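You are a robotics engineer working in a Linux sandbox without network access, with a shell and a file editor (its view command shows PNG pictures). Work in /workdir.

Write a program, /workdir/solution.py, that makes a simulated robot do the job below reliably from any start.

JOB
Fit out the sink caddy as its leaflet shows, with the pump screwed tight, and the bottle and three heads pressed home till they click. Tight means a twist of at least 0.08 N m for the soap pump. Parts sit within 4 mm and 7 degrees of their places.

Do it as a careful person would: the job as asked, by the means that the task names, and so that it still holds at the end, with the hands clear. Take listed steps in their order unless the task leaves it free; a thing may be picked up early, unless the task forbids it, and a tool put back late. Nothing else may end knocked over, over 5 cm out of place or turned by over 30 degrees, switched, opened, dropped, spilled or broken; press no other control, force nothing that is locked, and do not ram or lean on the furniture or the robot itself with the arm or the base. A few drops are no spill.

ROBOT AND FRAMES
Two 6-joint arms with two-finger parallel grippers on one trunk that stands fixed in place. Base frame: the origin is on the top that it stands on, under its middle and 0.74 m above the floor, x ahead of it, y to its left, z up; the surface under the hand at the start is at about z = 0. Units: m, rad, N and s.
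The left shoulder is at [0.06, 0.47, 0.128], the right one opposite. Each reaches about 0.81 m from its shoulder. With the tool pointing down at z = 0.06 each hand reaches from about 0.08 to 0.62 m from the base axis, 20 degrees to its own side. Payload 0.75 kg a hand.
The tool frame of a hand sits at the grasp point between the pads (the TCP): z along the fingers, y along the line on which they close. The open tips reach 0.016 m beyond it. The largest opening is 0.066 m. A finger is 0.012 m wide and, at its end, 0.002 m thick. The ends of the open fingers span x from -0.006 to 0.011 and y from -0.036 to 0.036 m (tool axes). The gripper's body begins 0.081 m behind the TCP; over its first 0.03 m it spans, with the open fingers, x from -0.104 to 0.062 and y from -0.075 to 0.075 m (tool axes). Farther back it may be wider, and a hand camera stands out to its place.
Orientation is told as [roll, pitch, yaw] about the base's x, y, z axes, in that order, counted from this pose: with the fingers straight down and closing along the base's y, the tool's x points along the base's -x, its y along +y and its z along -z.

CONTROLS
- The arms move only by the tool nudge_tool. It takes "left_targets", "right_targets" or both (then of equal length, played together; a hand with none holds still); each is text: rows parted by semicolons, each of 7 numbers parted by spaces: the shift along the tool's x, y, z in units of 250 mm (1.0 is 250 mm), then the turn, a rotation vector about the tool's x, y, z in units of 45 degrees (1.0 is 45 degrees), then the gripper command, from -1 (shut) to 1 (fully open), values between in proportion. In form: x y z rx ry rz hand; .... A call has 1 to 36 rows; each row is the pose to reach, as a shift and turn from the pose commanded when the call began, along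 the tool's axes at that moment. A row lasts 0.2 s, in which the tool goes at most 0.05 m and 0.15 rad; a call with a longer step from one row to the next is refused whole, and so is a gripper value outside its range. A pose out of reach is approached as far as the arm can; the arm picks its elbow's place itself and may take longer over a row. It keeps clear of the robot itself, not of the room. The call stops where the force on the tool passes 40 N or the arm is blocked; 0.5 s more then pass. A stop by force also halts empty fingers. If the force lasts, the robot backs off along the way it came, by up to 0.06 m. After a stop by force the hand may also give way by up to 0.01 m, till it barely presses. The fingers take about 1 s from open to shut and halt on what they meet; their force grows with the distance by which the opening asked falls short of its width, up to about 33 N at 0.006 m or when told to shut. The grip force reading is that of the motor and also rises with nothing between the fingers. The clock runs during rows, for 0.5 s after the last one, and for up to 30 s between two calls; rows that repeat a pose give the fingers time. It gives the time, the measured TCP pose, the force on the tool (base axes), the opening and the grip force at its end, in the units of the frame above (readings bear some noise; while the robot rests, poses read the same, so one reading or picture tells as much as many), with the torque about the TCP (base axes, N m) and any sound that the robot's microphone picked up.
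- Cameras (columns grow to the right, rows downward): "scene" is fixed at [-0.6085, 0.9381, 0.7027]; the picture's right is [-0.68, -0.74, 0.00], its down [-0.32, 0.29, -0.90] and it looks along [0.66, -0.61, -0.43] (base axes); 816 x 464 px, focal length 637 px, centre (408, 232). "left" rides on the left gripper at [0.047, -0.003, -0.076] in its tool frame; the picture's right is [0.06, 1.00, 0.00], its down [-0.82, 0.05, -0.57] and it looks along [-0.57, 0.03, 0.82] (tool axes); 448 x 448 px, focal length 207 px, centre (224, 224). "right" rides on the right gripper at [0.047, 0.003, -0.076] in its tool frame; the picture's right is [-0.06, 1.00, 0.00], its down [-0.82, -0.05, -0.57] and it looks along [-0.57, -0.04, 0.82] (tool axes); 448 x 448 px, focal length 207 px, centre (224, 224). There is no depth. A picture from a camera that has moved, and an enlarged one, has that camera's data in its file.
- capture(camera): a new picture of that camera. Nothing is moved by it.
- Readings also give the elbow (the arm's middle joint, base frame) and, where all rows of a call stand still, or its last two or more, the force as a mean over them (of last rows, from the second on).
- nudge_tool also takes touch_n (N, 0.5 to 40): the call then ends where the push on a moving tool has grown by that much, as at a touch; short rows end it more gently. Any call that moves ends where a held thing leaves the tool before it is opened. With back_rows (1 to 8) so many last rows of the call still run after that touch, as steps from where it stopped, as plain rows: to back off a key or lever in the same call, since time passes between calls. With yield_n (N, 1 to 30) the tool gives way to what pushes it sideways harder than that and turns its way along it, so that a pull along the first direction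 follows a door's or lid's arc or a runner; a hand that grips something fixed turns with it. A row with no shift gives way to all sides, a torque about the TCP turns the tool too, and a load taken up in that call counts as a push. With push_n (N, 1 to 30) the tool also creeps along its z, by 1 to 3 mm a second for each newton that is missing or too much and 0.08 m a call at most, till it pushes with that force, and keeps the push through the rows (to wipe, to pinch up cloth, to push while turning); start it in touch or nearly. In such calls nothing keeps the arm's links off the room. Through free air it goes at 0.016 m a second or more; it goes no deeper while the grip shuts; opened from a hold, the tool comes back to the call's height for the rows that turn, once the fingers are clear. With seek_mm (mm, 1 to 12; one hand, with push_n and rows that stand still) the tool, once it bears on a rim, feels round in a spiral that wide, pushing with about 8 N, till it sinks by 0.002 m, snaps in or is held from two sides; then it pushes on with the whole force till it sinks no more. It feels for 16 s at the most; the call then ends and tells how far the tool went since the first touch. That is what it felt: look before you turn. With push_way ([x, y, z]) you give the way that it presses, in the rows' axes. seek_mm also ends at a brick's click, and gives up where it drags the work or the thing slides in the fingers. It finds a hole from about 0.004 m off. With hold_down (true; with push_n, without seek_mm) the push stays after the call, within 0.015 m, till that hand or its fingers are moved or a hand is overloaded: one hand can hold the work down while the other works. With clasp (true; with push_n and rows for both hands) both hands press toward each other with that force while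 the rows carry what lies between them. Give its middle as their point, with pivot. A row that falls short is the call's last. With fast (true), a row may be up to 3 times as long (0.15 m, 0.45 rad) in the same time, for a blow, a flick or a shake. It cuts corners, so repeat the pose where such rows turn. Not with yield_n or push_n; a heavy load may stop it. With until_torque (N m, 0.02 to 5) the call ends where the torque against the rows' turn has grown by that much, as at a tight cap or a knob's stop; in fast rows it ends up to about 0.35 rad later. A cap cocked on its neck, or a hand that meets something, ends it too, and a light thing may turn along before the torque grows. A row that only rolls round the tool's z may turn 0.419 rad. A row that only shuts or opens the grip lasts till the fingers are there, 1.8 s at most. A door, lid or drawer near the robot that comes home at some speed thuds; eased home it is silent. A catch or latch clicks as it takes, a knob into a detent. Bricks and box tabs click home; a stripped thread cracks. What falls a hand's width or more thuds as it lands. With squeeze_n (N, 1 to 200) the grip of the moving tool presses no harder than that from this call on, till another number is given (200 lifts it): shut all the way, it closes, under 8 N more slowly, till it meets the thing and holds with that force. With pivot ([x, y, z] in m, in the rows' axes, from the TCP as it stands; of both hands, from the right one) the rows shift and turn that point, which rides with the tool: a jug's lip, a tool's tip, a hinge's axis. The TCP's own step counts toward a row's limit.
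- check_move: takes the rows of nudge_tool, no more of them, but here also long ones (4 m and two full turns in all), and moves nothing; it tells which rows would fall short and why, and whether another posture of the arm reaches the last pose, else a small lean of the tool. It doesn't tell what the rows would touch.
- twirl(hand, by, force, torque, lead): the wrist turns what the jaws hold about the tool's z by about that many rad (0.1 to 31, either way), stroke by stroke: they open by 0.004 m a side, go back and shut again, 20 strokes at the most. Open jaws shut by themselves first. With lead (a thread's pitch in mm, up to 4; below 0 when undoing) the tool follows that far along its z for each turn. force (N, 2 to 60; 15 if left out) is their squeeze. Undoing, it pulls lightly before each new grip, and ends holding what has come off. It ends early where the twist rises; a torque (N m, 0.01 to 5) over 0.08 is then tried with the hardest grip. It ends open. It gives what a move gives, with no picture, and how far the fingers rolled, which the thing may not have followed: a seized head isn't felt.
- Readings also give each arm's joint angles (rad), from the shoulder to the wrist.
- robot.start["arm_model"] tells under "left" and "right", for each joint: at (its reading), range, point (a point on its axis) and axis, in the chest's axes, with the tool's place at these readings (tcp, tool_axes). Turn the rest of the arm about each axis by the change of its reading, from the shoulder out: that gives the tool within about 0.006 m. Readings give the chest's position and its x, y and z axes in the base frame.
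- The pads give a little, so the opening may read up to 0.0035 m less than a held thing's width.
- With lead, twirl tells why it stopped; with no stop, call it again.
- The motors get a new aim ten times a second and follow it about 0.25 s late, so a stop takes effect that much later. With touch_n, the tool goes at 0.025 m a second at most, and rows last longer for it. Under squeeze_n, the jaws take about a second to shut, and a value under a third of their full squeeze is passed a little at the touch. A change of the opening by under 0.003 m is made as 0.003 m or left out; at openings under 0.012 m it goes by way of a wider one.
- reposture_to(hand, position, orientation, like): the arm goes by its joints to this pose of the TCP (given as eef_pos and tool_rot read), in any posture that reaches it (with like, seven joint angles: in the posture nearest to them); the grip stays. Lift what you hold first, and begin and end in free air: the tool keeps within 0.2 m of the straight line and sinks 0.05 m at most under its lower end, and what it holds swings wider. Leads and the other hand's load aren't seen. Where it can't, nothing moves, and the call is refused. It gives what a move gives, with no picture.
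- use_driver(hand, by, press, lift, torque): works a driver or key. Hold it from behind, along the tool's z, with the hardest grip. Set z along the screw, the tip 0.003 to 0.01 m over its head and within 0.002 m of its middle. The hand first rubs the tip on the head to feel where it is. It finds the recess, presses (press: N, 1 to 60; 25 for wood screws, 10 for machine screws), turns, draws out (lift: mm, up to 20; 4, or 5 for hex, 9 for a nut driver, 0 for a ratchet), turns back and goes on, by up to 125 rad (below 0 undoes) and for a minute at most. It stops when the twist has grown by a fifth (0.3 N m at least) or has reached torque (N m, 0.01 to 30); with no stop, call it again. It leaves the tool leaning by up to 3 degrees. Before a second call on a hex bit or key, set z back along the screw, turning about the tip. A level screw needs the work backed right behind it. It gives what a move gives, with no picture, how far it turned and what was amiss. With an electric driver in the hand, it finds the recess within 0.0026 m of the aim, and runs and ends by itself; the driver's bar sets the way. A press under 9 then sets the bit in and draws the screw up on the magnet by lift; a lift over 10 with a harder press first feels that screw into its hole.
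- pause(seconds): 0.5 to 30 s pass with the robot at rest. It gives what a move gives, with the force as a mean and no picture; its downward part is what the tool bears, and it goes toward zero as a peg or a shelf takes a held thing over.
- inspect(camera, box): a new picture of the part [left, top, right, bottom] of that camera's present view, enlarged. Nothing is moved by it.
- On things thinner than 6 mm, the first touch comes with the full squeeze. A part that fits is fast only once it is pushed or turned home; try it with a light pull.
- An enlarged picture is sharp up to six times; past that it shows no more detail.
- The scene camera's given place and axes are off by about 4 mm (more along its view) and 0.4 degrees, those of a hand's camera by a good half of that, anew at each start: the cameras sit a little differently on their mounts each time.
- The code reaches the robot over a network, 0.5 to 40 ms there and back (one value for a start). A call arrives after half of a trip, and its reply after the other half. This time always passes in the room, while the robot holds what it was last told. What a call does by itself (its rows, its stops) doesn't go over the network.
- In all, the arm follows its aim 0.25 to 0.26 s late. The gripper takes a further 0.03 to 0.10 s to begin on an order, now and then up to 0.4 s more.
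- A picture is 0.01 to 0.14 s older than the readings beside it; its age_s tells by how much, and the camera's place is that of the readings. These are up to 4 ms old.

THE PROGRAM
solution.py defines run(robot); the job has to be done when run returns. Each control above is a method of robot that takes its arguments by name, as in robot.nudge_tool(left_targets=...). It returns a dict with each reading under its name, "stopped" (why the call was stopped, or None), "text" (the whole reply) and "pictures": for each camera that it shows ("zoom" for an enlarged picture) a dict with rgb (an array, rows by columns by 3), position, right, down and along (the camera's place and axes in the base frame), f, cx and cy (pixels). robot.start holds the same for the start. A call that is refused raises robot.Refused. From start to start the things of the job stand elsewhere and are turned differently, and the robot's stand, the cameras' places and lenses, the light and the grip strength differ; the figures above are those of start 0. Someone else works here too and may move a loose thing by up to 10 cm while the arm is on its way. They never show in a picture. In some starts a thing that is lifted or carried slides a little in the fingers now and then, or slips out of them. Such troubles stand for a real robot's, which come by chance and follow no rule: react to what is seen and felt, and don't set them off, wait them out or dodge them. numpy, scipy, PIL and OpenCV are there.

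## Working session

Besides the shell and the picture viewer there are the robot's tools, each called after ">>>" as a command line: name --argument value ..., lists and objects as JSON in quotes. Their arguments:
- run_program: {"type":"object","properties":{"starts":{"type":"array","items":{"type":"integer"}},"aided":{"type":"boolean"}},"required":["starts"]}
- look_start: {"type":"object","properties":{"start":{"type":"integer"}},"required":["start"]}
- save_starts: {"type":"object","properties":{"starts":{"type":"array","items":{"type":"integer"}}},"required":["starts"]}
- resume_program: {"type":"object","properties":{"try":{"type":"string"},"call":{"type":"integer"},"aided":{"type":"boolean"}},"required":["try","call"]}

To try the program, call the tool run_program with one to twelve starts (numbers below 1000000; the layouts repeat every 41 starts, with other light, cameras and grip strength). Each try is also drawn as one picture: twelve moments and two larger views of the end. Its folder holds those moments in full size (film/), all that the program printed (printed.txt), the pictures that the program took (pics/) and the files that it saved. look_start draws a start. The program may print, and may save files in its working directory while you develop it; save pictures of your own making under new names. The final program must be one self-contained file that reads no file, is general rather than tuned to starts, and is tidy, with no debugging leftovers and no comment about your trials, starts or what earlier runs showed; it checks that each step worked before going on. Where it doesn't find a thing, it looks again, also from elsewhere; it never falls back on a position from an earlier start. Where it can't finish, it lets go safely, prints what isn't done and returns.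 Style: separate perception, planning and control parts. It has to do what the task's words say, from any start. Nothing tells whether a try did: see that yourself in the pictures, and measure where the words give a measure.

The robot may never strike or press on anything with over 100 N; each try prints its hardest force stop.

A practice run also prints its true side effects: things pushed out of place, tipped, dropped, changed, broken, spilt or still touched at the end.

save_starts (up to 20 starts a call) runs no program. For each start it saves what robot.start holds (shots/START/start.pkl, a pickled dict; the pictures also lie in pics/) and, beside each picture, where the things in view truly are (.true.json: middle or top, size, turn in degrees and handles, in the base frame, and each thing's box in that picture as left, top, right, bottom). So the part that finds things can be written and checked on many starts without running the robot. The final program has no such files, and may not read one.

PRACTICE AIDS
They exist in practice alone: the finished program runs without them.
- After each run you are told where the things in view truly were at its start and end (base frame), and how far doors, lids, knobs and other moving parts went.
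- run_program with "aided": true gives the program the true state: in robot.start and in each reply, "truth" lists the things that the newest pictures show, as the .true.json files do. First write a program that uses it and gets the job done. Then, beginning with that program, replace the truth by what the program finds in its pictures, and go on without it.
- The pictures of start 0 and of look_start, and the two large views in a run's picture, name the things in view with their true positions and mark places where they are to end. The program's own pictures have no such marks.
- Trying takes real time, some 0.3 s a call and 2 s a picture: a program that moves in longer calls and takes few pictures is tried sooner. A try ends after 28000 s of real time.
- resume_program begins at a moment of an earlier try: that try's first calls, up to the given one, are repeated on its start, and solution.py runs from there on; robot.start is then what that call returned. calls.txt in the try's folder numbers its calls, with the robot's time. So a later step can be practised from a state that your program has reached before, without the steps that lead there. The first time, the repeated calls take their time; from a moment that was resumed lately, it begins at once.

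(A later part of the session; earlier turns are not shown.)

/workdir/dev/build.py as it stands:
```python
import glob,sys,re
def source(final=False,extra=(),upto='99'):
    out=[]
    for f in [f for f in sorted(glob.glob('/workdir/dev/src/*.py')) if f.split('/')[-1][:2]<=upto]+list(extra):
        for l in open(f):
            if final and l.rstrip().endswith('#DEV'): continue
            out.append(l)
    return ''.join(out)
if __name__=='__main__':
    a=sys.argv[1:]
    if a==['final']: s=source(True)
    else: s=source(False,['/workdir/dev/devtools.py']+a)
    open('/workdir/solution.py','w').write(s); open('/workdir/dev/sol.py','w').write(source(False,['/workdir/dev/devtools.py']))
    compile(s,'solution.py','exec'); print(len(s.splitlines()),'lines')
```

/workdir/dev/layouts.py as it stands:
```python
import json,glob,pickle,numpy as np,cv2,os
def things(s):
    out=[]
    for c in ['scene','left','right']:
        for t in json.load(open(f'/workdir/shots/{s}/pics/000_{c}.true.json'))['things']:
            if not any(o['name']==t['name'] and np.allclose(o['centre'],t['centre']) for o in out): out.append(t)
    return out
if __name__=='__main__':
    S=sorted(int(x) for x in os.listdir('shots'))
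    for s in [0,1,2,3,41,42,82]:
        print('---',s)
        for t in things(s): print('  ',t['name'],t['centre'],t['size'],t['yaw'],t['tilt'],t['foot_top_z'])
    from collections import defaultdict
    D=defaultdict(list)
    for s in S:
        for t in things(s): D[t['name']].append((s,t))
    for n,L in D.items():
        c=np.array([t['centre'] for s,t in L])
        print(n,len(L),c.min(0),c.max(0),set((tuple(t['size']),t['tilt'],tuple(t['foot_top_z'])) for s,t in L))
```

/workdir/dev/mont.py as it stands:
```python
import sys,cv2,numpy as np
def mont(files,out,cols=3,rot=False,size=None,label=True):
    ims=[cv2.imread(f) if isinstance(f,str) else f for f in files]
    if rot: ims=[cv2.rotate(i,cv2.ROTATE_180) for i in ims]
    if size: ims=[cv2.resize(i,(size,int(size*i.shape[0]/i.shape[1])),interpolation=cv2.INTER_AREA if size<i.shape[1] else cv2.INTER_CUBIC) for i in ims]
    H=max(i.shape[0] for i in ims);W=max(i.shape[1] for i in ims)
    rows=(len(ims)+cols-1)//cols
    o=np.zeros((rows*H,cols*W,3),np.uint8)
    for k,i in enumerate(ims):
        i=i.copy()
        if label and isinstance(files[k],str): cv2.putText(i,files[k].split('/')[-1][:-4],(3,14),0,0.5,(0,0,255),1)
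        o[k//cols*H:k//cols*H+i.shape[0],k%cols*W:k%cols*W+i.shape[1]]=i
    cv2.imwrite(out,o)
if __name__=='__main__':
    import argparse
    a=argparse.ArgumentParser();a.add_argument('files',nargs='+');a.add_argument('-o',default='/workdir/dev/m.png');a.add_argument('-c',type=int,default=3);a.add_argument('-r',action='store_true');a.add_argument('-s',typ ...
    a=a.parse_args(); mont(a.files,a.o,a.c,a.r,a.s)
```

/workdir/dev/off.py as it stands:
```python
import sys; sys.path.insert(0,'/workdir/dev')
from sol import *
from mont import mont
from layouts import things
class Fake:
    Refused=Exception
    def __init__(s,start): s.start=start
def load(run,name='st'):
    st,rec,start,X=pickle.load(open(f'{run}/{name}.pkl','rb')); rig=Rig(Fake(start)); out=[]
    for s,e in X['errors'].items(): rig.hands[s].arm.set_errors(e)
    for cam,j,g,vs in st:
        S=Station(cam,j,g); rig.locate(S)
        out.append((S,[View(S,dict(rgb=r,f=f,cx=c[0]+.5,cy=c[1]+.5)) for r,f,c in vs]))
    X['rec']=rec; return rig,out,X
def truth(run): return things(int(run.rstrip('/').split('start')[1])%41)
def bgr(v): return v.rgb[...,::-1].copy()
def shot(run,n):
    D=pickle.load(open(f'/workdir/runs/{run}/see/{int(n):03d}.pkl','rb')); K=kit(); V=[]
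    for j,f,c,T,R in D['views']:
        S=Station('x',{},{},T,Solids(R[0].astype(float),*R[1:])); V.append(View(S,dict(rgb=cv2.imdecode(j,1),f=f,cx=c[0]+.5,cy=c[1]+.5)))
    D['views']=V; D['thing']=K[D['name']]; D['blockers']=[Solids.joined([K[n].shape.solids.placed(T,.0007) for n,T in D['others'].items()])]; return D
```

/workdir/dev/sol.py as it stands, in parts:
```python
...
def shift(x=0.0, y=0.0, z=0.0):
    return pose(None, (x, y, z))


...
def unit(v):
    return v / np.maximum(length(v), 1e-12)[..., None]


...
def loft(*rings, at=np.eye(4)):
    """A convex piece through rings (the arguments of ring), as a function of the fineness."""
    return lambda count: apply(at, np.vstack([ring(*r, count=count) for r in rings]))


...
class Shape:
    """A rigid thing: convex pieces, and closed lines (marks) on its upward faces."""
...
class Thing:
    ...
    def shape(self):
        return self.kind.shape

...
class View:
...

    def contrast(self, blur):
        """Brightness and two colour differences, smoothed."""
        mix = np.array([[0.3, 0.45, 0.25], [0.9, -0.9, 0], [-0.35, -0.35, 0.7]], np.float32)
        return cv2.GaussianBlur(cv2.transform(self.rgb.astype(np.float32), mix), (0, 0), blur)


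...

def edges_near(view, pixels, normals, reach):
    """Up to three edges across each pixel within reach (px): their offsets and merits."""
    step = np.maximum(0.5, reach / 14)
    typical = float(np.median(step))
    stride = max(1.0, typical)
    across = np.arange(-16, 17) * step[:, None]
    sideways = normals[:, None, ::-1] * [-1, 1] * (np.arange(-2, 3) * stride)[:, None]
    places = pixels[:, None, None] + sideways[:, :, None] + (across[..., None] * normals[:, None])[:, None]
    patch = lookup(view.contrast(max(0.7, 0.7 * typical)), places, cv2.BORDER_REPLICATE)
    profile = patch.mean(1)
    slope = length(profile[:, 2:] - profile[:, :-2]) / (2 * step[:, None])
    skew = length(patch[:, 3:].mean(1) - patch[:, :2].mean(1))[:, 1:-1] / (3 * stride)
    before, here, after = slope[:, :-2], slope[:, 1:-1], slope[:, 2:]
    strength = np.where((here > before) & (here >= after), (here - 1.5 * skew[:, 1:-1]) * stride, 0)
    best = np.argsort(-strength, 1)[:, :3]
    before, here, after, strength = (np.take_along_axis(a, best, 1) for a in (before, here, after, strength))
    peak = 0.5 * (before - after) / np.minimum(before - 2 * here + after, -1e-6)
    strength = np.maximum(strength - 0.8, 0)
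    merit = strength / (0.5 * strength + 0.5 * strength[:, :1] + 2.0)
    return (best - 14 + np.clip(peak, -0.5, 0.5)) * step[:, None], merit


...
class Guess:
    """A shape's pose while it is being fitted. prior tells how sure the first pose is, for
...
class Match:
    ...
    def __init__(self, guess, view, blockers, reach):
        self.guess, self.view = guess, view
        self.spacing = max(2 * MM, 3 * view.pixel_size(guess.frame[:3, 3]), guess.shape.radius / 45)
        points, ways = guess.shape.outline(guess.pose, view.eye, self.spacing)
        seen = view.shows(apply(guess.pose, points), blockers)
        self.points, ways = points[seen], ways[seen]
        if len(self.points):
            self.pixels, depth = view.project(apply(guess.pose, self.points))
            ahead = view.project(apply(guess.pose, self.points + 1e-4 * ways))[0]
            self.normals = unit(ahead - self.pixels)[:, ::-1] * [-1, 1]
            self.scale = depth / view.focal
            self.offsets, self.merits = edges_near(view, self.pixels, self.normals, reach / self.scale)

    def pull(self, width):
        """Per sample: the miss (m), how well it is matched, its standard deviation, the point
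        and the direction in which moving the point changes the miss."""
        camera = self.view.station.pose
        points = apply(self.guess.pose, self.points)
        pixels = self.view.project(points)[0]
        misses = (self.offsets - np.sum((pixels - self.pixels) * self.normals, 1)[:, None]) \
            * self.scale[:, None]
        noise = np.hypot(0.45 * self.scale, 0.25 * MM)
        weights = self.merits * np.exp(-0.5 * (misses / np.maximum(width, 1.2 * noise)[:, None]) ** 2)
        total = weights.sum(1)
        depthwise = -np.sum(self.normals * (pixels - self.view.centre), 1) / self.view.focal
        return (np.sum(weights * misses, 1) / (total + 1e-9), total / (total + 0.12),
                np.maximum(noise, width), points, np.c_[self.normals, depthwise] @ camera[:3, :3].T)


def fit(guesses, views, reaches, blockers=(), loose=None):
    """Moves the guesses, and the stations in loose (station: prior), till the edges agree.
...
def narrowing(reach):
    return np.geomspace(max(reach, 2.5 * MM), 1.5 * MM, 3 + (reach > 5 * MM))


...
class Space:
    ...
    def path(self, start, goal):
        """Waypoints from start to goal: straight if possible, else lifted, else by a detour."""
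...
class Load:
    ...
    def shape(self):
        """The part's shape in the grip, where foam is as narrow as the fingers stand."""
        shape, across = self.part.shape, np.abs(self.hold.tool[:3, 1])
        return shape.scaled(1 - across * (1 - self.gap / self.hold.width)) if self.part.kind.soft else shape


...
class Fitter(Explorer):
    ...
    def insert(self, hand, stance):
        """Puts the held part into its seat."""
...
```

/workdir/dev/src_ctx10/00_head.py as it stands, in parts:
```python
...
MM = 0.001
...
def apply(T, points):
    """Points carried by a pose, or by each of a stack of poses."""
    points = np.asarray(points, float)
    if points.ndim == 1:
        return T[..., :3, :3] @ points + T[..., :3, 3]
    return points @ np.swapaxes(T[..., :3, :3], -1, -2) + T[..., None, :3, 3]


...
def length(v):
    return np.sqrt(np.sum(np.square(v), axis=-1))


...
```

```bash
cd /workdir; rm -f dev/m.png; python3 dev/see.py 67_37 95 96 97 102 107 107c; cat dev/src/10_shapes.py dev/src/15_parts.py
```

```text
# ======================================================================================
# The things of the job and the robot's own shape. A part's z is up when it is fitted.
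# ======================================================================================

RIM, FLOOR, OPEN = 42 * MM, 10, 66 * MM
NARROWEST = (-0.56, 0.56)
BOTTLE_X, SLOT_X, PAD_X, HOLE_X = -113, (-39.5, -4.5), (-57, -22, 13), (62, 118)


def pad_well():
    """The rim of the pads' well with the notches for the dividers."""
    line = ring(42, 50, 30, 3, count=16) + [-22, 0, 0]
    notches = np.array([[x + dx, y, 42] for x in SLOT_X[::-1]
                        for dx, y in ((2.3, 30), (2.3, 35), (-2.3, 35), (-2.3, 30))])
    return np.vstack([line[:4], notches, line[4:12], notches[::-1] * [1, -1, 1], line[12:]])


def handle(top):
    return Shape([loft((0, 9.8), (2.2, 12.85), (40.4, 12.85), (56, 8.4)), loft((56, 8.4), (top - 24, 8.4)),
                  loft((top - 24, 8.4), (top - 12, 10.95)), loft((top - 12, 5.4), (top - 3, 5.4), (top, 3.5))])


CADDY = Shape([loft((0, 150, 44, 12), (42, 150, 44, 12))],
              [ring(42, 27.5, 27.5, 3, count=16) + [BOTTLE_X, 0, 0], pad_well()]
              + [ring(42, 13.5) + [x, 0, 0] for x in HOLE_X])
BLOCK = Shape([loft((0, 75, 44, 6), (24, 75, 44, 6)), loft((24, 20), (68, 20), at=shift(50))],
              [ring(68, 4.5) + [50, 0, 0]])
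TOWER = Shape(BLOCK.pieces[1:], BLOCK.marks)
LEAFLET = Shape([corners(*[(x, y, z) for x in (-210, 210) for y, z in ((-96, 2), (-93, 0), (49, 265), (52, 263))]),
                 box((-210, 210), (-93, 96), (0, 2))])
DIVIDER = Shape([rounded(0, 56, 1.9, 34.4, 1.5, 1.5)])
BOTTLE = Shape([rounded(0, 81.8, 26.8, 26.8, 5, 5), loft((81.8, 11.9), (96, 11.9))], [ring(96, 9)])
PUMP = Shape([loft((0, 1), (3, 3), (62, 3)), loft((62, 17), (82, 17)), loft((82, 8), (92, 8)),
              loft((92, 4.6), (101, 4.6), (104, 2.5))])
PUMP_HEAD = Shape([loft((0, 12.9), (20.7, 12.9)), rounded(12, 19.5, 15, 4.9, 1.2, 1.2, at=shift(24.8))])
DISH_HANDLE, CUP_HANDLE = handle(107), handle(127)
DISH_HEAD = Shape([loft((0, 15.1), (20.6, 15.1)), loft((20.6, 20.7), (25.6, 20.7)),
                   loft((25.6, 18.6), (42.1, 20.8), (42.7, 20.64), (43.14, 20.2), (43.3, 19.6))])
CUP_HEAD = Shape([loft((0, 15), (17, 15)), loft((17, 17), (20.5, 20), (54, 20), (60, 14))])
PAD = Shape([rounded(-12.4, 12.4, 42.3, 27.6, 6.5, 6, at=shift(z=42.5) @ spin(1, np.pi / 2))])

FINGER = Shape([corners((-6, 0, 16.5), (6, 0, 16.5), (-6, 2, 16.5), (6, 2, 16.5), *[
    (x, y, z) for x, z in ((-25, -54), (27, -48), (-19, -70), (19, -70)) for y in (8, 26)])])
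PALM = Shape([box((-19, 19), (-75, 75), (-95, -70)), box((-35, 25), (-20, 20), (-135, -95)),
              box((-30, 25), (-36, 36), (-200, -135)), box((38, 63), (-12, 12), (-91, -67)),
              box((-112, -35), (-23, 23), (-138, -95))])


@dataclass(eq=False)
class Hold:
    """A way to grip a part: the tool's pose in the part's frame and the width between the pads."""
    tool: np.ndarray
    width: float
    cost: float = 0.0

    @property
    def gap(self):
        return min(self.width + 12 * MM, OPEN)


def holds(height, back, width, leans, headings=(0,), cost=0.0, aside=0, frame=np.eye(4)):
    """Holds aimed at a point of the z axis of the frame (the part's own if left out), or aside (mm)
    of it, leaning about the closing line by each of the leans (degrees) either way. back (mm) keeps
    the TCP short of that point."""
    return [Hold(frame @ spin(2, heading * DEG) @ shift(np.sign(lean) * aside * MM, 0, height * MM)
                 @ spin(1, lean * DEG) @ DOWNWARD @ shift(z=-back * MM), width * MM, cost)
            for heading in headings for lean in sorted({*leans, *(-a for a in leans)})]


def pushes(height, gap, headings=(0,)):
    """Holds in which the fingertips, this far apart (mm), stand just over a face at this height."""
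    return holds(height, 19, gap - 12, (0, 15, 30), headings)


def lying(height, side=0):
    """The rest of a part whose axis lies level at this height (mm)."""
    return shift(z=height * MM) @ spin(1, np.pi / 2) @ spin(2, side * DEG)


def upturned(height):
    """The rest of a part of this height (mm) that stands on its head."""
    return shift(z=height * MM) @ spin(1, np.pi)


@dataclass(eq=False)
class Kind:
    """What is known about a sort of thing. turns: how often it looks the same in a full turn
    about its z. rests: its usual poses on a table; it may be set down in the first `stable` of them.
    spills: further poses, after a fall and on the way back from one.
    mouth: the height of the rim with which it meets its parent last. telltale: a piece that tells
    which way round it stands."""
    shape: Shape
    turns: int = 1
    rests: tuple = (np.eye(4),)
    holds: list = ()
    stable: int = 1
    reversible: bool = False
    soft: bool = False
    mouth: float = 0.0
    pushes: list = ()
    telltale: Shape = None
    spills: tuple = ()

    @cached_property
    def symmetries(self):
        turned = spin(2, np.arange(self.turns) * 2 * np.pi / self.turns)
        over = shift(*self.shape.centre) @ spin(1, np.pi) @ shift(*-self.shape.centre)
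        return np.concatenate([turned, turned @ over]) if self.reversible else turned

    def repeats(self, T):
        """How often it looks the same in a full turn about the vertical when it rests at T."""
        return self.turns if abs(T[2, 2]) > 0.9 else 1 + self.reversible


ROUND = 24
STANDING = np.eye(4)
LEANS = (0, 15, 30, 42, 54, 70, 90)


def handle_kind(shape, neck):
    return Kind(shape, ROUND, (STANDING, lying(12.85)), holds(neck, 0, 17, LEANS[:5]) + holds(neck - 6, 8, 17, LEANS[3:], cost=0.2))


KINDS = {
    "caddy": Kind(CADDY),
    "block": Kind(BLOCK, telltale=TOWER),
    "leaflet": Kind(LEAFLET),
    "divider": Kind(DIVIDER, 2, (lying(1.9),),
                    holds(50, 8.5, 4, LEANS[:4], (90,)) + holds(28, 32, 4, (42, 54), (90,), 0.3)
                    + holds(28, 28, 4, (70, 90), (90,), 0.3) + holds(49, 8.5, 4, (1, 15, 30, 42, 54), (90,), 0.2, 20)
                    + holds(0, 18, 56, (0, 12), (90, 270), frame=shift(z=28 * MM) @ spin(1, np.pi / 2)), stable=0),
    "bottle": Kind(BOTTLE, 4, (STANDING, lying(26.8)), holds(61, 3, 54, LEANS) + holds(41, 8, 54, (90,), cost=0.2)
                   + holds(22, 3, 54, (90, 110, 126), cost=0.3), stable=2, pushes=pushes(81.8, 34) + pushes(81.8, 46, (45,))),
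    "pump": Kind(PUMP, ROUND, (lying(17),), holds(73, 9, 34, LEANS) + holds(51, 4, 6, (90, 115), cost=0.4)
                 + holds(91, 6, 16, (90,), cost=0.4), mouth=62 * MM),
    "pump head": Kind(PUMP_HEAD, 1, (STANDING,), holds(14, 6, 26, LEANS[:4], (0, 25, 155, 180, 205, 335))
                      + holds(14, 12, 53, (42, 48), (78, 102, 258, 282), 0.8, frame=shift(13.5 * MM))
                      + holds(11, 12.5, 53, (132, 138), (78, 102, 258, 282), 0.8, frame=shift(13.5 * MM)),
                      pushes=pushes(20.7, 12, range(0, 360, 45)), spills=(lying(12.9, 78), lying(12.9, -78), upturned(20.7))),
    "dish handle": handle_kind(DISH_HANDLE, 73),
    "cup handle": handle_kind(CUP_HANDLE, 84),
    "dish head": Kind(DISH_HEAD, ROUND, (STANDING,), holds(24, 6, 42, (*LEANS, 126, 138)),
                      pushes=pushes(43.3, 12), spills=(lying(21), upturned(43.3))),
    "cup head": Kind(CUP_HEAD, ROUND, (STANDING, lying(20)), holds(38, 3, 40, LEANS) + holds(32, 10, 40, (90,), cost=0.2)
                     + holds(8, 8, 30, (90, 110, 135), cost=0.4), stable=2, pushes=pushes(60, 12), spills=(upturned(60),)),
    "pad": Kind(PAD, 2, (STANDING, lying(12.4), lying(27.6, 90)), holds(68, 10, 55, (7, 22, *LEANS)) + holds(74, 10, 55, (0, 7, 12, 18, 24), cost=0.2)
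                + holds(42.5, 10, 55, (70, 90), cost=0.1) + holds(68, 6, 25, LEANS[3:], (90,), 0.5),
                stable=2, reversible=True, soft=True),
}


@dataclass(eq=False)
class Thing:
    """A thing on the table. paints names, for each piece of its shape, the main colour and then
    lesser ones. A part has a seat: its pose on its parent once fitted; entry is how far above the
    seat it first meets anything. rider_of is the thing that it now stands in or on, and packed its
    pose in the packing block for as long as it is there. fast: it has clicked or is screwed tight.
    sought: it has been searched for before, so it may have fallen since."""
    name: str
    kind: Kind
    paints: tuple
    parent: "Thing" = None
    seat: np.ndarray = None
    entry: float = 0.0
    fastening: str = None
    pose: np.ndarray = None
    rider_of: "Thing" = None
    packed: np.ndarray = None
    fast: bool = False
    fitted: bool = False
    sought: bool = False

    @property
    def shape(self):
        return self.kind.shape

    @property
    def depth(self):
        """How far it has to be lifted straight up to come free."""
        return 8 * MM + (self.entry if self.rider_of is self.parent else 20 * MM * bool(self.rider_of))


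def kit():
    """The caddy, block and leaflet, then the parts in the leaflet's order."""
    things = {name: Thing(name, KINDS[name], tuple(paints.split(","))) for name, paints in (
        ("caddy", "white black"), ("leaflet", "white tan black red pink orange yellow blue sky"), ("block", "tan white, tan"))}

    def add(name, kind, paints, parent, x, z, entry, fastening=None):
        things[name] = Thing(name, KINDS[kind], tuple(paints.split(",")), things[parent],
                             shift(x * MM, 0, z * MM), entry * MM, fastening)

    for name, x, packed in zip(("first divider", "second divider"), SLOT_X, (0, -45)):
        add(name, "divider", "white", "caddy", x, FLOOR, 42 - FLOOR)
        things[name].packed = shift(packed * MM, 0, 4 * MM)
    add("bottle", "bottle", "orange white tan black, orange", "caddy", BOTTLE_X, FLOOR, 42 - FLOOR, "click")
    add("pump", "pump", "white, black, black, white", "bottle", 0, 21, 75, "screw")
    add("pump head", "pump head", "black", "pump", 0, 92, 12, "click")
    add("dish handle", "dish handle", "white", "caddy", HOLE_X[0], FLOOR, 42 - FLOOR)
    add("cup handle", "cup handle", "pink", "caddy", HOLE_X[1], FLOOR, 42 - FLOOR)
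    add("dish head", "dish head", "white, white, sky white blue black", "dish handle", 0, 95, 12, "click")
    add("cup head", "cup head", "pink", "cup handle", 0, 115, 12, "click")
    for colour, x in zip(("blue", "yellow", "red"), PAD_X):
        add(colour + " pad", "pad", colour + " white" + {"blue": " sky", "yellow": " tan", "red": ""}[colour],
            "caddy", x, FLOOR, 56)
    return things
```

View /workdir/dev/m.png

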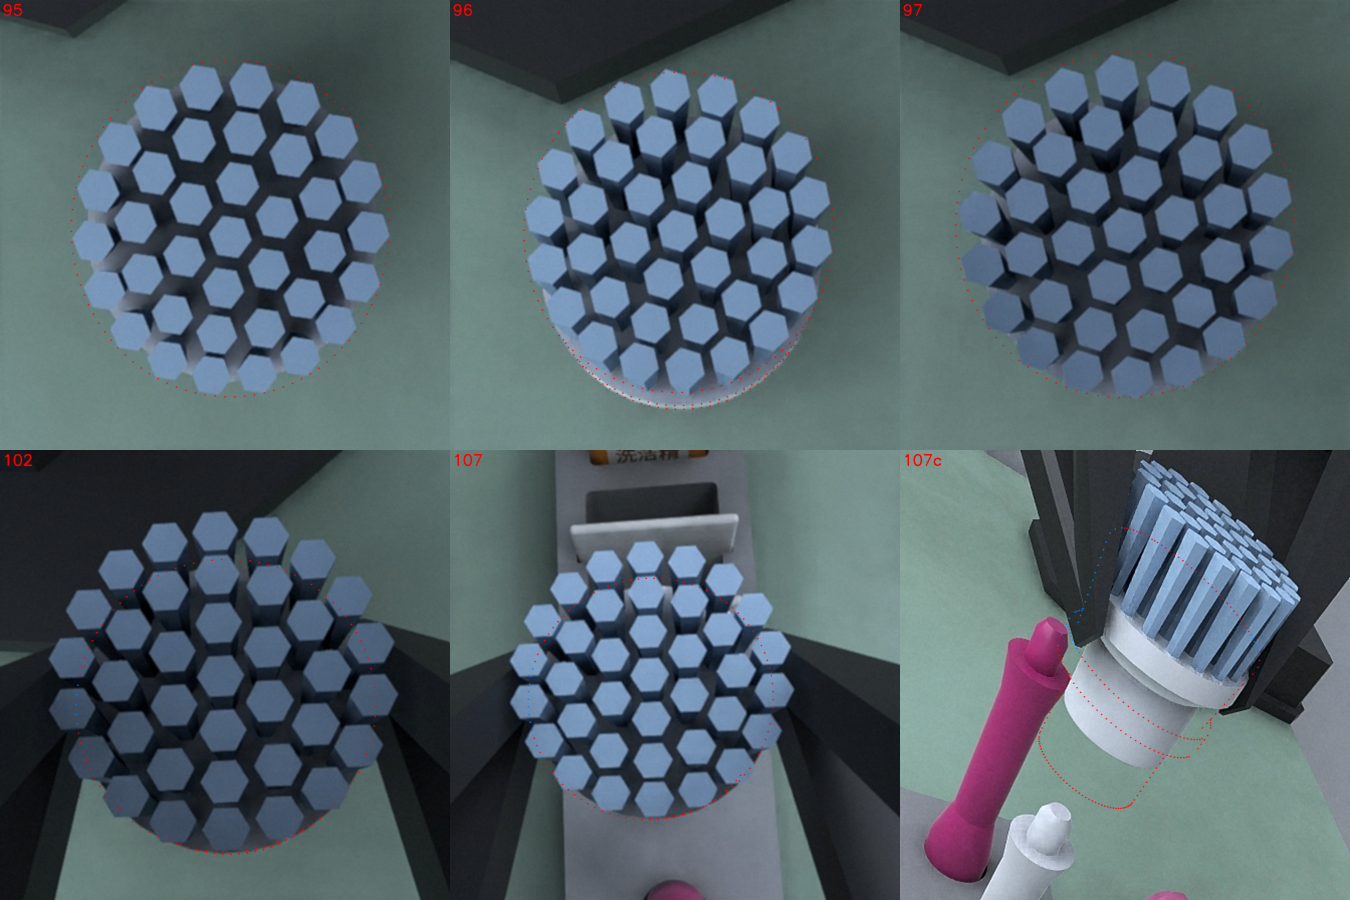

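```bash
cd /workdir; sed -n '/^class Shape/,/^def rounded\|^def box\|^def corners/p' dev/src/00_head.py | head -90; grep -h "sup " runs/06[0137]_start*/log.txt | grep -v "^   confirm" | sed 's/.*\] \([a-z ]*\) sup \([0-9.]*\) seen \([0-9]*\).*/\1;\2;\3/' | python3 -c "
import sys,collections,numpy as np
D=collections.defaultdict(list)
for l in sys.stdin:
    n,s,e=l.strip().split(';'); n=n.replace('first ','').replace('second ','').replace('blue ','').replace('red ','').replace('yellow ','')
    D[n].append((float(s),int(e)))
for n,v in sorted(D.items()):
    v=np.array(v); print('%-30s'%n,len(v),np.percentile(v[:,0],[0,2,10,50]).round(2))
"
```

```text
class Shape:
    """A rigid thing: convex pieces, and closed lines (marks) on its upward faces."""

    def __init__(self, pieces, marks=()):
        self.pieces, self.marks = pieces, marks

    @cached_property
    def clouds(self):
        return [piece(16) * MM for piece in self.pieces]

    @cached_property
    def solids(self):
        return Solids.around(self.clouds)

    @cached_property
    def points(self):
        return np.vstack(self.clouds)

    @cached_property
    def centre(self):
        return (self.points.min(0) + self.points.max(0)) / 2

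    @cached_property
    def radius(self):
        return length(self.points - self.centre).max()

    def skin(self, spacing):
        """Points about this far apart all over the surface, and the normals there."""
        points, normals = [], []
        for cloud in self.clouds:
            hull = ConvexHull(cloud)
            for triangle, plane in zip(cloud[hull.simplices], hull.equations):
                steps = int(length(triangle - np.roll(triangle, 1, 0)).max() / spacing * 1.5) + 1
                i, j = np.triu_indices(steps + 1)
                points.append(np.c_[i, j - i, steps - j] / steps @ triangle)
                normals.append(np.tile(plane[:3], (len(i), 1)))
        points, normals = np.vstack(points), np.vstack(normals)
        outside = self.solids.distance(points + 0.3 * MM * normals).min(1) > 0
        points, normals = points[outside], normals[outside]
        order = np.argsort(-length(points - self.centre))
        keep = order[np.unique(np.round(points[order] / spacing), axis=0, return_index=True)[1]]
        return points[keep], normals[keep]

    @cached_property
    def edges(self):
        """Samples on all edges: point, direction, the normals of both faces, sharpness and the
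        spacing up to which the sample is used. Any leading part is an even choice."""
        fine = [piece(48) * MM for piece in self.pieces]
        solids = Solids.around(fine)
        lines = []
        for k, cloud in enumerate(fine):
            hull = ConvexHull(cloud)
            normals = hull.equations[:, :3]
            face, corner = np.nonzero(hull.neighbors > np.arange(len(normals))[:, None])
            other = hull.neighbors[face, corner]
            bend = angle_between(normals[face], normals[other])
            ends = [cloud[hull.simplices[face, (corner + i) % 3]] for i in (1, 2)]
            lines.append(np.c_[ends[0], ends[1], normals[face], normals[other], bend > 40 * DEG,
                               np.full(len(bend), k)][bend > DEG])
        for mark in self.marks:
            rest = np.tile([0, 0, 1, 0, 0, 1, 1, -1], (len(mark), 1))
            lines.append(np.c_[mark * MM, np.roll(mark, -1, 0) * MM, rest])
        lines = np.vstack(lines)
        span = length(lines[:, 3:6] - lines[:, :3])
        counts = np.ceil(span / (1.5 * MM)).astype(int)
        index = np.repeat(np.arange(len(lines)), counts)
        share = np.concatenate([(np.arange(n) + 0.5) / n for n in counts])
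        lines = lines[index]
        run = lines[:, 3:6] - lines[:, :3]
        points = lines[:, :3] + share[:, None] * run
        buried = (solids.distance(points) < 0.05 * MM) & (np.arange(len(fine)) != lines[:, 13:])
        spacing = (span / counts)[index] / ((np.arange(len(index)) * 0.618034 + 0.3) % 1 + 1e-6)
        order = np.argsort(-spacing)
        order = order[~buried.any(1)[order] | (lines[order, 13] < 0)]
        return (points[order], unit(run[order]), lines[order, 6:9], lines[order, 9:12],
                lines[order, 12] > 0, spacing[order])

    @cached_property
    def core(self):
        return self.solids.placed(np.eye(4), -0.25 * MM)

    def outline(self, T, eye, spacing):
        """Points and directions (own frame) of the edges that show from eye when it stands at T."""
        eye = apply(inverse(T), eye)
        count = np.searchsorted(-self.edges[5], -spacing)
        points, ways, first, second, sharp, _ = (a[:count] for a in self.edges)
        sight = eye - points
        front, back = np.sum(first * sight, 1) > 0, np.sum(second * sight, 1) > 0
        keep = np.flatnonzero((front != back) | (sharp & front))
        keep = keep[np.abs(np.sum(unit(sight[keep]) * ways[keep], 1)) < 0.93]
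block                          70 [0.57 0.61 0.69 0.8 ]
bottle                         316 [0.69 0.81 0.95 0.99]
bottle in the hand             74 [0.94 0.97 0.98 0.99]
caddy                          1676 [0.22 0.82 0.87 0.95]
cup handle                     192 [0.74 0.89 0.93 0.98]
cup handle in the hand         67 [0.86 0.86 0.9  0.95]
cup head                       142 [0.   0.58 0.87 0.94]
cup head in the hand           72 [0.75 0.81 0.86 0.94]
dish handle                    193 [0.69 0.88 0.91 0.96]
dish handle in the hand        65 [0.8  0.83 0.88 0.93]
dish head                      137 [0.05 0.37 0.64 0.81]
dish head in the hand          66 [0.58 0.61 0.71 0.81]
divider                        305 [0.42 0.86 0.94 1.  ]
divider in the hand            176 [0.77 0.86 0.93 0.99]
divider in the other hand      28 [0.84 0.87 0.93 0.98]
pad                            663 [0.31 0.74 0.92 0.98]
pad in the hand                369 [0.85 0.88 0.92 0.97]
pump                           337 [0.17 0.73 0.86 0.92]
pump head                      145 [0.   0.55 0.92 0.97]
pump head in the hand          64 [0.8  0.85 0.89 0.96]
pump in the hand               74 [0.81 0.81 0.85 0.92]
```

```bash
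cd /workdir; sed -n '/^def scaled\|    def scaled/,/^$/p' dev/src/00_head.py; python3 - <<'E'
import sys; sys.path.insert(0,'dev'); from sub import *
sub('00_head','''    """A rigid thing: convex pieces, and closed lines (marks) on its upward faces."""

    def __init__(self, pieces, marks=()):
        self.pieces, self.marks = pieces, marks
''','''    """A rigid thing: convex pieces, and closed lines (marks) on its upward faces. gaps is the width
    of dark gaps in its surface, as between bristles, that the pieces leave out."""

    def __init__(self, pieces, marks=(), gaps=0.0):
        self.pieces, self.marks, self.gaps = pieces, marks, gaps
''')
sub('10_shapes','(43.14, 20.2), (43.3, 19.6))])','(43.14, 20.2), (43.3, 19.6))], gaps=4 * MM)')
sub('30_vision','''    def contrast(self, blur):
        """Brightness and two colour differences, smoothed."""
        mix = np.array([[0.3, 0.45, 0.25], [0.9, -0.9, 0], [-0.35, -0.35, 0.7]], np.float32)
        return cv2.GaussianBlur(cv2.transform(self.rgb.astype(np.float32), mix), (0, 0), blur)
''','''    def contrast(self, blur, gaps=0):
        """Brightness and two colour differences, smoothed, with dark gaps up to this wide (px) filled."""
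        mix = np.array([[0.3, 0.45, 0.25], [0.9, -0.9, 0], [-0.35, -0.35, 0.7]], np.float32)
        brush = cv2.getStructuringElement(cv2.MORPH_ELLIPSE, (int(gaps) | 1,) * 2)
        filled = cv2.morphologyEx(self.rgb, cv2.MORPH_CLOSE, brush)
        return cv2.GaussianBlur(cv2.transform(filled.astype(np.float32), mix), (0, 0), blur)
''')
sub('30_vision','def edges_near(view, pixels, normals, reach):','def edges_near(view, pixels, normals, reach, gaps):')
sub('30_vision','view.contrast(max(0.7, 0.7 * typical))','view.contrast(max(0.7, 0.7 * typical), gaps)')
sub('30_vision','''edges_near(view, self.pixels, self.normals, reach / self.scale)''','''edges_near(view, self.pixels, self.normals, reach / self.scale,
                                                   min(guess.shape.gaps / np.median(self.scale), 50))''')
E
python3 dev/build.py; cat > dev/t51.py <<'E'
from off import *
import time
rows=[]
for f in sorted(glob.glob('/workdir/runs/06[0137]_start*/log.txt')):
    run=f.split('/')[-2]
    for l in open(f):
        if '] dish head' in l and 'sup' in l:
            n=int(l.split('[')[1].split(']')[0]); D=shot(run,n); sh=D['thing'].shape; out=[]
            for g in (0,3,4.5):
                sh.gaps=g*MM; G=Guess(sh,D['first'],D['prior'],D['pivot']); t=time.time()
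                fit([G],D['views'],narrowing(5*MM),D['blockers']); out+=[G.support,length(apply(G.pose,sh.centre)-apply(D['pose'],sh.centre))*1e3,time.time()-t]
            rows.append((run,n,'hand' if 'in the hand' in l else 'site' if len(D['views'])>1 else 'look',out))
for k in ('look','hand','site'):
    A=np.array([r[3] for r in rows if r[2]==k]); print(k,len(A)); print(np.percentile(A,[0,5,25,50,90,100],axis=0))
for r in rows:
    if min(r[3][0],r[3][3],r[3][6])<.56: print(r[:3],np.array(r[3]))
E
python3 dev/t51.py
```

```text
    def scaled(self, factors):
        return Shape([lambda count, piece=piece: piece(count) * factors for piece in self.pieces])
2998 lines
look 73
[[0.03 0.   0.01 0.   0.   0.02 0.   0.01 0.04]
 [0.42 0.01 0.01 0.38 0.02 0.02 0.51 0.02 0.04]
 [0.72 0.02 0.01 0.68 0.04 0.03 0.7  0.06 0.04]
 [0.77 0.03 0.01 0.71 0.06 0.03 0.76 0.11 0.05]
 [0.86 0.1  0.01 0.86 0.19 0.03 0.83 0.35 0.05]
 [0.91 1.14 0.04 0.9  3.09 0.03 0.93 3.17 0.06]]
hand 66
[[0.56 0.01 0.01 0.36 0.03 0.02 0.27 0.06 0.04]
 [0.66 0.02 0.01 0.57 0.07 0.03 0.53 0.17 0.05]
 [0.75 0.04 0.01 0.69 0.22 0.03 0.68 0.45 0.05]
 [0.81 0.07 0.01 0.74 0.38 0.03 0.74 0.68 0.05]
 [0.88 0.62 0.01 0.86 5.81 0.03 0.85 5.91 0.05]
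 [0.96 6.03 0.01 0.91 6.89 0.03 0.89 8.46 0.06]]
site 64
[[0.37 0.   0.03 0.26 0.03 0.04 0.2  0.02 0.07]
 [0.57 0.01 0.03 0.47 0.04 0.05 0.45 0.05 0.07]
 [0.8  0.01 0.04 0.75 0.08 0.05 0.74 0.12 0.07]
 [0.83 0.02 0.04 0.79 0.11 0.06 0.77 0.17 0.08]
 [0.88 0.2  0.04 0.83 2.51 0.06 0.82 2.45 0.08]
 [0.92 4.56 0.04 0.89 4.08 0.07 0.88 3.95 0.09]]
('060_start11', 98, 'look') [0.03 1.14 0.01 0.   3.09 0.03 0.   3.17 0.05]
('061_start19', 96, 'site') [0.44 1.41 0.04 0.43 3.3  0.05 0.41 3.54 0.07]
('061_start19', 101, 'site') [0.56 0.14 0.03 0.46 0.64 0.05 0.44 0.59 0.07]
('061_start19', 104, 'hand') [0.56 1.05 0.01 0.52 0.26 0.02 0.46 0.47 0.04]
('061_start24', 97, 'look') [0.38 0.01 0.01 0.38 0.03 0.03 0.56 0.26 0.05]
('061_start25', 120, 'site') [0.68 0.3  0.04 0.56 0.71 0.05 0.53 0.82 0.07]
('063_start35', 105, 'hand') [0.74 0.09 0.01 0.65 6.03 0.03 0.55 5.35 0.05]
('063_start35', 109, 'site') [0.62 0.26 0.04 0.55 2.69 0.06 0.56 2.53 0.08]
('067_start37', 95, 'look') [0.36 0.04 0.01 0.39 0.07 0.03 0.44 0.01 0.05]
('067_start37', 97, 'look') [0.44 0.04 0.01 0.37 0.06 0.03 0.37 1.13 0.06]
('067_start37', 99, 'look') [0.39 0.13 0.01 0.36 0.1  0.03 0.41 0.2  0.05]
('067_start37', 102, 'hand') [0.66 0.24 0.01 0.58 2.92 0.03 0.51 0.47 0.04]
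('067_start37', 103, 'hand') [0.65 0.18 0.01 0.36 1.8  0.03 0.52 8.46 0.06]
('067_start37', 107, 'site') [0.37 4.56 0.04 0.28 4.08 0.06 0.25 1.46 0.08]
('067_start37', 108, 'hand') [0.6  0.08 0.01 0.37 1.57 0.03 0.27 0.53 0.06]
('067_start37', 112, 'site') [0.38 0.18 0.04 0.26 1.23 0.06 0.2  2.83 0.08]
('067_start41', 93, 'site') [0.62 0.07 0.03 0.57 1.14 0.05 0.53 2.25 0.08]
```

```bash
cd /workdir; python3 - <<'E'
import sys; sys.path.insert(0,'dev'); from sub import *
sub('30_vision','def edges_near(view, pixels, normals, reach, gaps):','def edges_near(view, pixels, normals, reach, gaps, rough):')
sub('30_vision','stride = max(1.0, typical)','stride = max(1.0, typical, rough)')
sub('30_vision','view.contrast(max(0.7, 0.7 * typical), gaps)','view.contrast(0.7 * stride, gaps)')
sub('30_vision','''min(guess.shape.gaps / np.median(self.scale), 50))''','''min(guess.shape.gaps / np.median(self.scale), 50), guess.shape.rough / np.median(self.scale))''')
sub('30_vision','noise = np.hypot(0.45 * self.scale, 0.25 * MM)','noise = np.hypot(0.45 * self.scale, 0.25 * MM + self.guess.shape.loose)')
sub('00_head','self.pieces, self.marks, self.gaps = pieces, marks, gaps','self.pieces, self.marks, self.gaps = pieces, marks, gaps\n        self.rough = self.loose = 0')
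E
python3 dev/build.py; cat > dev/t51.py <<'E'
from off import *
import time
CF=[(0,0,0),(0,0,.3),(0,.6,.3),(0,1,.3),(4,.6,.3),(4,1,.3),(4,0,.3),(0,1,0)]
rows=[]
BAD={('060_start11',98),('061_start19',96),('061_start19',101),('061_start19',104)}|{('067_start37',n) for n in range(102,120)}
for f in sorted(glob.glob('/workdir/runs/06[0137]_start*/log.txt')):
    run=f.split('/')[-2]
    for l in open(f):
        if '] dish head' in l and 'sup' in l:
            n=int(l.split('[')[1].split(']')[0]); D=shot(run,n); sh=D['thing'].shape; out=[]
            if (run,n) in BAD or (n%2 and run!='067_start37'): continue
            ray=unit(apply(D['pose'],sh.centre)-D['views'][0].eye)
            for g,r,lo in CF:
                sh.gaps,sh.rough,sh.loose=g*MM,r*MM,lo*MM; G=Guess(sh,D['first'],D['prior'],D['pivot'])
                fit([G],D['views'],narrowing(5*MM),D['blockers']); H=Guess(sh,shift(*ray*.018)@D['pose'],D['prior'],D['pivot']); fit([H],D['views'],narrowing(5*MM),D['blockers'])
                far=length(apply(H.pose,sh.centre)-apply(G.pose,sh.centre))>.005
                out+=[[G.support,length(apply(G.pose,sh.centre)-apply(D['pose'],sh.centre))*1e3,H.support*far]]
            rows.append((run,n,'hand' if 'in the hand' in l else 'site' if len(D['views'])>1 else 'look',out))
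for k in ('look','hand','site'):
    A=np.array([r[3] for r in rows if r[2]==k]); print(k,len(A))
    for i,c in enumerate(CF): print(c,'sup',np.percentile(A[:,i,0],[0,10,50]),'move',np.percentile(A[:,i,1],[50,75,90]),'wrong',np.percentile(A[:,i,2],[50,90,100]),'margin',np.percentile(A[:,i,0]-A[:,i,2],[0,10,50]))
E
python3 dev/t51.py
```

```text
2999 lines
look 39
(0, 0, 0) sup [0.36 0.68 0.77] move [0.03 0.04 0.08] wrong [0.67 0.76 0.78] margin [-0.02  0.01  0.1 ]
(0, 0, 0.3) sup [0.36 0.68 0.79] move [0.06 0.1  0.13] wrong [0.75 0.82 0.85] margin [-0.06 -0.03  0.04]
(0, 0.6, 0.3) sup [0.41 0.75 0.83] move [0.12 0.19 0.24] wrong [0.76 0.83 0.86] margin [-0.09 -0.    0.08]
(0, 1, 0.3) sup [0.83 0.87 0.94] move [0.27 0.33 0.38] wrong [0.76 0.83 0.86] margin [0.06 0.12 0.18]
(4, 0.6, 0.3) sup [0.58 0.81 0.88] move [0.22 0.38 0.47] wrong [0.58 0.66 0.7 ] margin [0.16 0.23 0.31]
(4, 1, 0.3) sup [0.8  0.86 0.95] move [0.25 0.42 0.48] wrong [0.58 0.67 0.74] margin [0.21 0.25 0.34]
(4, 0, 0.3) sup [0.38 0.66 0.79] move [0.17 0.26 0.36] wrong [0.55 0.64 0.72] margin [0.09 0.13 0.22]
(0, 1, 0) sup [0.79 0.84 0.9 ] move [0.26 0.31 0.42] wrong [0.67 0.73 0.78] margin [0.1  0.16 0.24]
hand 30
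(0, 0, 0) sup [0.67 0.75 0.81] move [0.07 0.31 0.45] wrong [0.68 0.77 0.85] margin [0.02 0.04 0.13]
(0, 0, 0.3) sup [0.72 0.8  0.84] move [0.23 0.42 0.77] wrong [0.75 0.85 0.94] margin [-0.02 -0.    0.07]
(0, 0.6, 0.3) sup [0.78 0.83 0.88] move [0.79 1.6  3.04] wrong [0.78 0.85 0.9 ] margin [-0.    0.04  0.1 ]
(0, 1, 0.3) sup [0.77 0.81 0.91] move [1.57 2.69 3.77] wrong [0.77 0.85 0.89] margin [-0.01  0.04  0.1 ]
(4, 0.6, 0.3) sup [0.74 0.79 0.83] move [1.94 3.04 4.88] wrong [0.58 0.65 0.72] margin [0.12 0.16 0.24]
(4, 1, 0.3) sup [0.71 0.75 0.85] move [2.51 3.31 4.38] wrong [0.57 0.63 0.67] margin [0.12 0.2  0.28]
(4, 0, 0.3) sup [0.66 0.73 0.79] move [0.98 3.34 5.37] wrong [0.56 0.62 0.68] margin [0.07 0.17 0.25]
(0, 1, 0) sup [0.71 0.76 0.85] move [1.21 2.98 3.81] wrong [0.67 0.77 0.78] margin [0.06 0.09 0.14]
site 30
(0, 0, 0) sup [0.62 0.75 0.84] move [0.03 0.05 0.14] wrong [0.47 0.51 0.57] margin [0.19 0.27 0.37]
(0, 0, 0.3) sup [0.68 0.79 0.88] move [0.1  0.14 0.31] wrong [0.54 0.59 0.66] margin [0.19 0.23 0.32]
(0, 0.6, 0.3) sup [0.68 0.82 0.88] move [0.14 0.22 0.37] wrong [0.53 0.58 0.61] margin [0.19 0.28 0.34]
(0, 1, 0.3) sup [0.64 0.8  0.87] move [0.23 0.41 0.77] wrong [0.52 0.58 0.61] margin [0.15 0.26 0.34]
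(4, 0.6, 0.3) sup [0.59 0.78 0.83] move [0.24 0.43 1.29] wrong [0.4  0.45 0.47] margin [0.2  0.37 0.44]
(4, 1, 0.3) sup [0.64 0.78 0.83] move [0.36 0.64 1.51] wrong [0.39 0.47 0.49] margin [0.24 0.37 0.44]
(4, 0, 0.3) sup [0.56 0.76 0.81] move [0.2  0.31 0.7 ] wrong [0.39 0.44 0.45] margin [0.17 0.36 0.42]
(0, 1, 0) sup [0.6  0.75 0.8 ] move [0.21 0.34 0.49] wrong [0.44 0.49 0.5 ] margin [0.18 0.3  0.37]
```

```bash
cd /workdir; cat > dev/t51.py <<'E'
from off import *
def mk(d,g,r,lo):
    sh=Shape([loft((0, 15.1), (20.6, 15.1)), loft((20.6, 20.7), (25.6, 20.7)), loft((25.6, 18.6+d), (42.1, 20.8+d), (42.7, 20.64+d), (43.14, 20.2+d), (43.3, 19.6+d))],gaps=g*MM); sh.rough,sh.loose=r*MM,lo*MM; return sh
CF=[(0,0,0,0),(0,4,1,0),(-.3,4,1,0),(-.6,4,1,0),(-.3,0,1,0),(-.6,0,1,0),(-.3,3,.9,0),(-.3,4,1,.15)]; S=[mk(*c) for c in CF]
rows=[]
BAD={('060_start11',98),('061_start19',96),('061_start19',101),('061_start19',104)}|{('067_start37',n) for n in range(102,120)}
for f in sorted(glob.glob('/workdir/runs/06[0137]_start*/log.txt')):
    run=f.split('/')[-2]; prev=''
    for l in open(f):
        if '] dish head' in l and 'sup' in l:
            n=int(l.split('[')[1].split(']')[0]); D=shot(run,n); out=[]
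            k='hand' if 'in the hand' in l and 'grasp' in prev else 'x' if 'in the hand' in l else 'site' if len(D['views'])>1 else 'look'
            if (run,n) in BAD or k=='x' or (k=='look' and n%2 and run!='067_start37'): continue
            ray=unit(apply(D['pose'],S[0].centre)-D['views'][0].eye)
            for sh in S:
                G=Guess(sh,D['first'],D['prior'],D['pivot'])
                fit([G],D['views'],narrowing(5*MM),D['blockers']); H=Guess(sh,shift(*ray*.018)@D['pose'],D['prior'],D['pivot']); fit([H],D['views'],narrowing(5*MM),D['blockers'])
                far=length(apply(H.pose,sh.centre)-apply(G.pose,sh.centre))>.005
                out+=[[G.support,length((G.pose-D['pose'])[:2,3])*1e3,H.support*far,(apply(G.pose,sh.centre)-apply(D['first'],sh.centre))@ray*1e3]]
            rows.append((run,n,k,out))
        prev=l
for k in ('look','hand','site'):
    A=np.array([r[3] for r in rows if r[2]==k]); print(k,len(A))
    for i,c in enumerate(CF): print(c,'sup',np.percentile(A[:,i,0],[0,10,50]),'mouth',np.percentile(A[:,i,1],[50,75,90]),'depth',np.percentile(A[:,i,3],[10,50,90]),'margin',np.percentile(A[:,i,0]-A[:,i,2],[0,10,50]))
E
python3 dev/t51.py
```

```text
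look 39
(0, 0, 0, 0) sup [0.36 0.68 0.77] mouth [0.03 0.04 0.08] depth [-0.08  0.03  0.29] margin [-0.02  0.01  0.1 ]
(0, 4, 1, 0) sup [0.7 0.8 0.9] mouth [0.29 0.42 0.52] depth [-0.23 -0.06  0.45] margin [0.2  0.27 0.37]
(-0.3, 4, 1, 0) sup [0.74 0.81 0.91] mouth [0.2  0.28 0.34] depth [-0.15  0.01  0.49] margin [0.26 0.32 0.39]
(-0.6, 4, 1, 0) sup [0.77 0.79 0.91] mouth [0.19 0.31 0.42] depth [-0.08  0.08  0.59] margin [0.23 0.32 0.38]
(-0.3, 0, 1, 0) sup [0.82 0.83 0.9 ] mouth [0.24 0.32 0.42] depth [-0.12  0.08  0.47] margin [0.16 0.18 0.23]
(-0.6, 0, 1, 0) sup [0.76 0.8  0.89] mouth [0.33 0.42 0.6 ] depth [-0.03  0.14  0.55] margin [0.09 0.14 0.23]
(-0.3, 3, 0.9, 0) sup [0.79 0.81 0.91] mouth [0.19 0.25 0.33] depth [-0.14  0.01  0.49] margin [0.23 0.25 0.32]
(-0.3, 4, 1, 0.15) sup [0.76 0.81 0.91] mouth [0.21 0.26 0.34] depth [-0.15  0.01  0.49] margin [0.28 0.31 0.4 ]
hand 30
(0, 0, 0, 0) sup [0.65 0.72 0.81] mouth [0.07 0.21 1.7 ] depth [-0.87  0.09  4.6 ] margin [0.04 0.07 0.11]
(0, 4, 1, 0) sup [0.74 0.79 0.81] mouth [0.73 1.33 1.82] depth [-1.47  0.51  1.6 ] margin [0.14 0.21 0.3 ]
(-0.3, 4, 1, 0) sup [0.71 0.77 0.82] mouth [0.57 1.46 1.86] depth [-1.72  0.04  1.18] margin [0.12 0.19 0.26]
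(-0.6, 4, 1, 0) sup [0.71 0.76 0.81] mouth [0.53 1.52 1.93] depth [-2.01 -0.3   0.74] margin [0.09 0.21 0.25]
(-0.3, 0, 1, 0) sup [0.74 0.79 0.86] mouth [0.58 1.23 1.89] depth [-1.26  0.46  2.53] margin [0.01 0.07 0.15]
(-0.6, 0, 1, 0) sup [0.7  0.77 0.85] mouth [0.63 1.49 2.32] depth [-1.71 -0.02  4.04] margin [-0.    0.08  0.14]
(-0.3, 3, 0.9, 0) sup [0.72 0.8  0.84] mouth [0.54 1.4  1.83] depth [-1.9  -0.01  1.01] margin [0.08 0.13 0.23]
(-0.3, 4, 1, 0.15) sup [0.71 0.77 0.82] mouth [0.56 1.44 1.82] depth [-1.73  0.16  1.22] margin [0.12 0.18 0.26]
site 60
(0, 0, 0, 0) sup [0.6  0.75 0.83] mouth [0.03 0.04 0.13] depth [-1.64 -0.1   0.33] margin [0.13 0.27 0.36]
(0, 4, 1, 0) sup [0.57 0.71 0.78] mouth [0.3  0.51 0.79] depth [-4.11  0.06  0.39] margin [0.24 0.36 0.45]
(-0.3, 4, 1, 0) sup [0.61 0.73 0.79] mouth [0.25 0.42 0.63] depth [-4.12 -0.08  0.31] margin [0.29 0.39 0.45]
(-0.6, 4, 1, 0) sup [0.65 0.73 0.78] mouth [0.21 0.36 0.68] depth [-4.31 -0.23  0.24] margin [0.34 0.4  0.46]
(-0.3, 0, 1, 0) sup [0.52 0.74 0.83] mouth [0.22 0.35 0.5 ] depth [-1.9  -0.18  0.25] margin [0.1  0.28 0.4 ]
(-0.6, 0, 1, 0) sup [0.53 0.76 0.83] mouth [0.18 0.31 0.51] depth [-2.03 -0.32  0.2 ] margin [0.07 0.31 0.39]
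(-0.3, 3, 0.9, 0) sup [0.58 0.75 0.81] mouth [0.21 0.4  0.75] depth [-4.04 -0.11  0.32] margin [0.24 0.37 0.44]
(-0.3, 4, 1, 0.15) sup [0.63 0.73 0.79] mouth [0.27 0.43 0.6 ] depth [-4.1  -0.08  0.33] margin [0.3  0.38 0.46]
```

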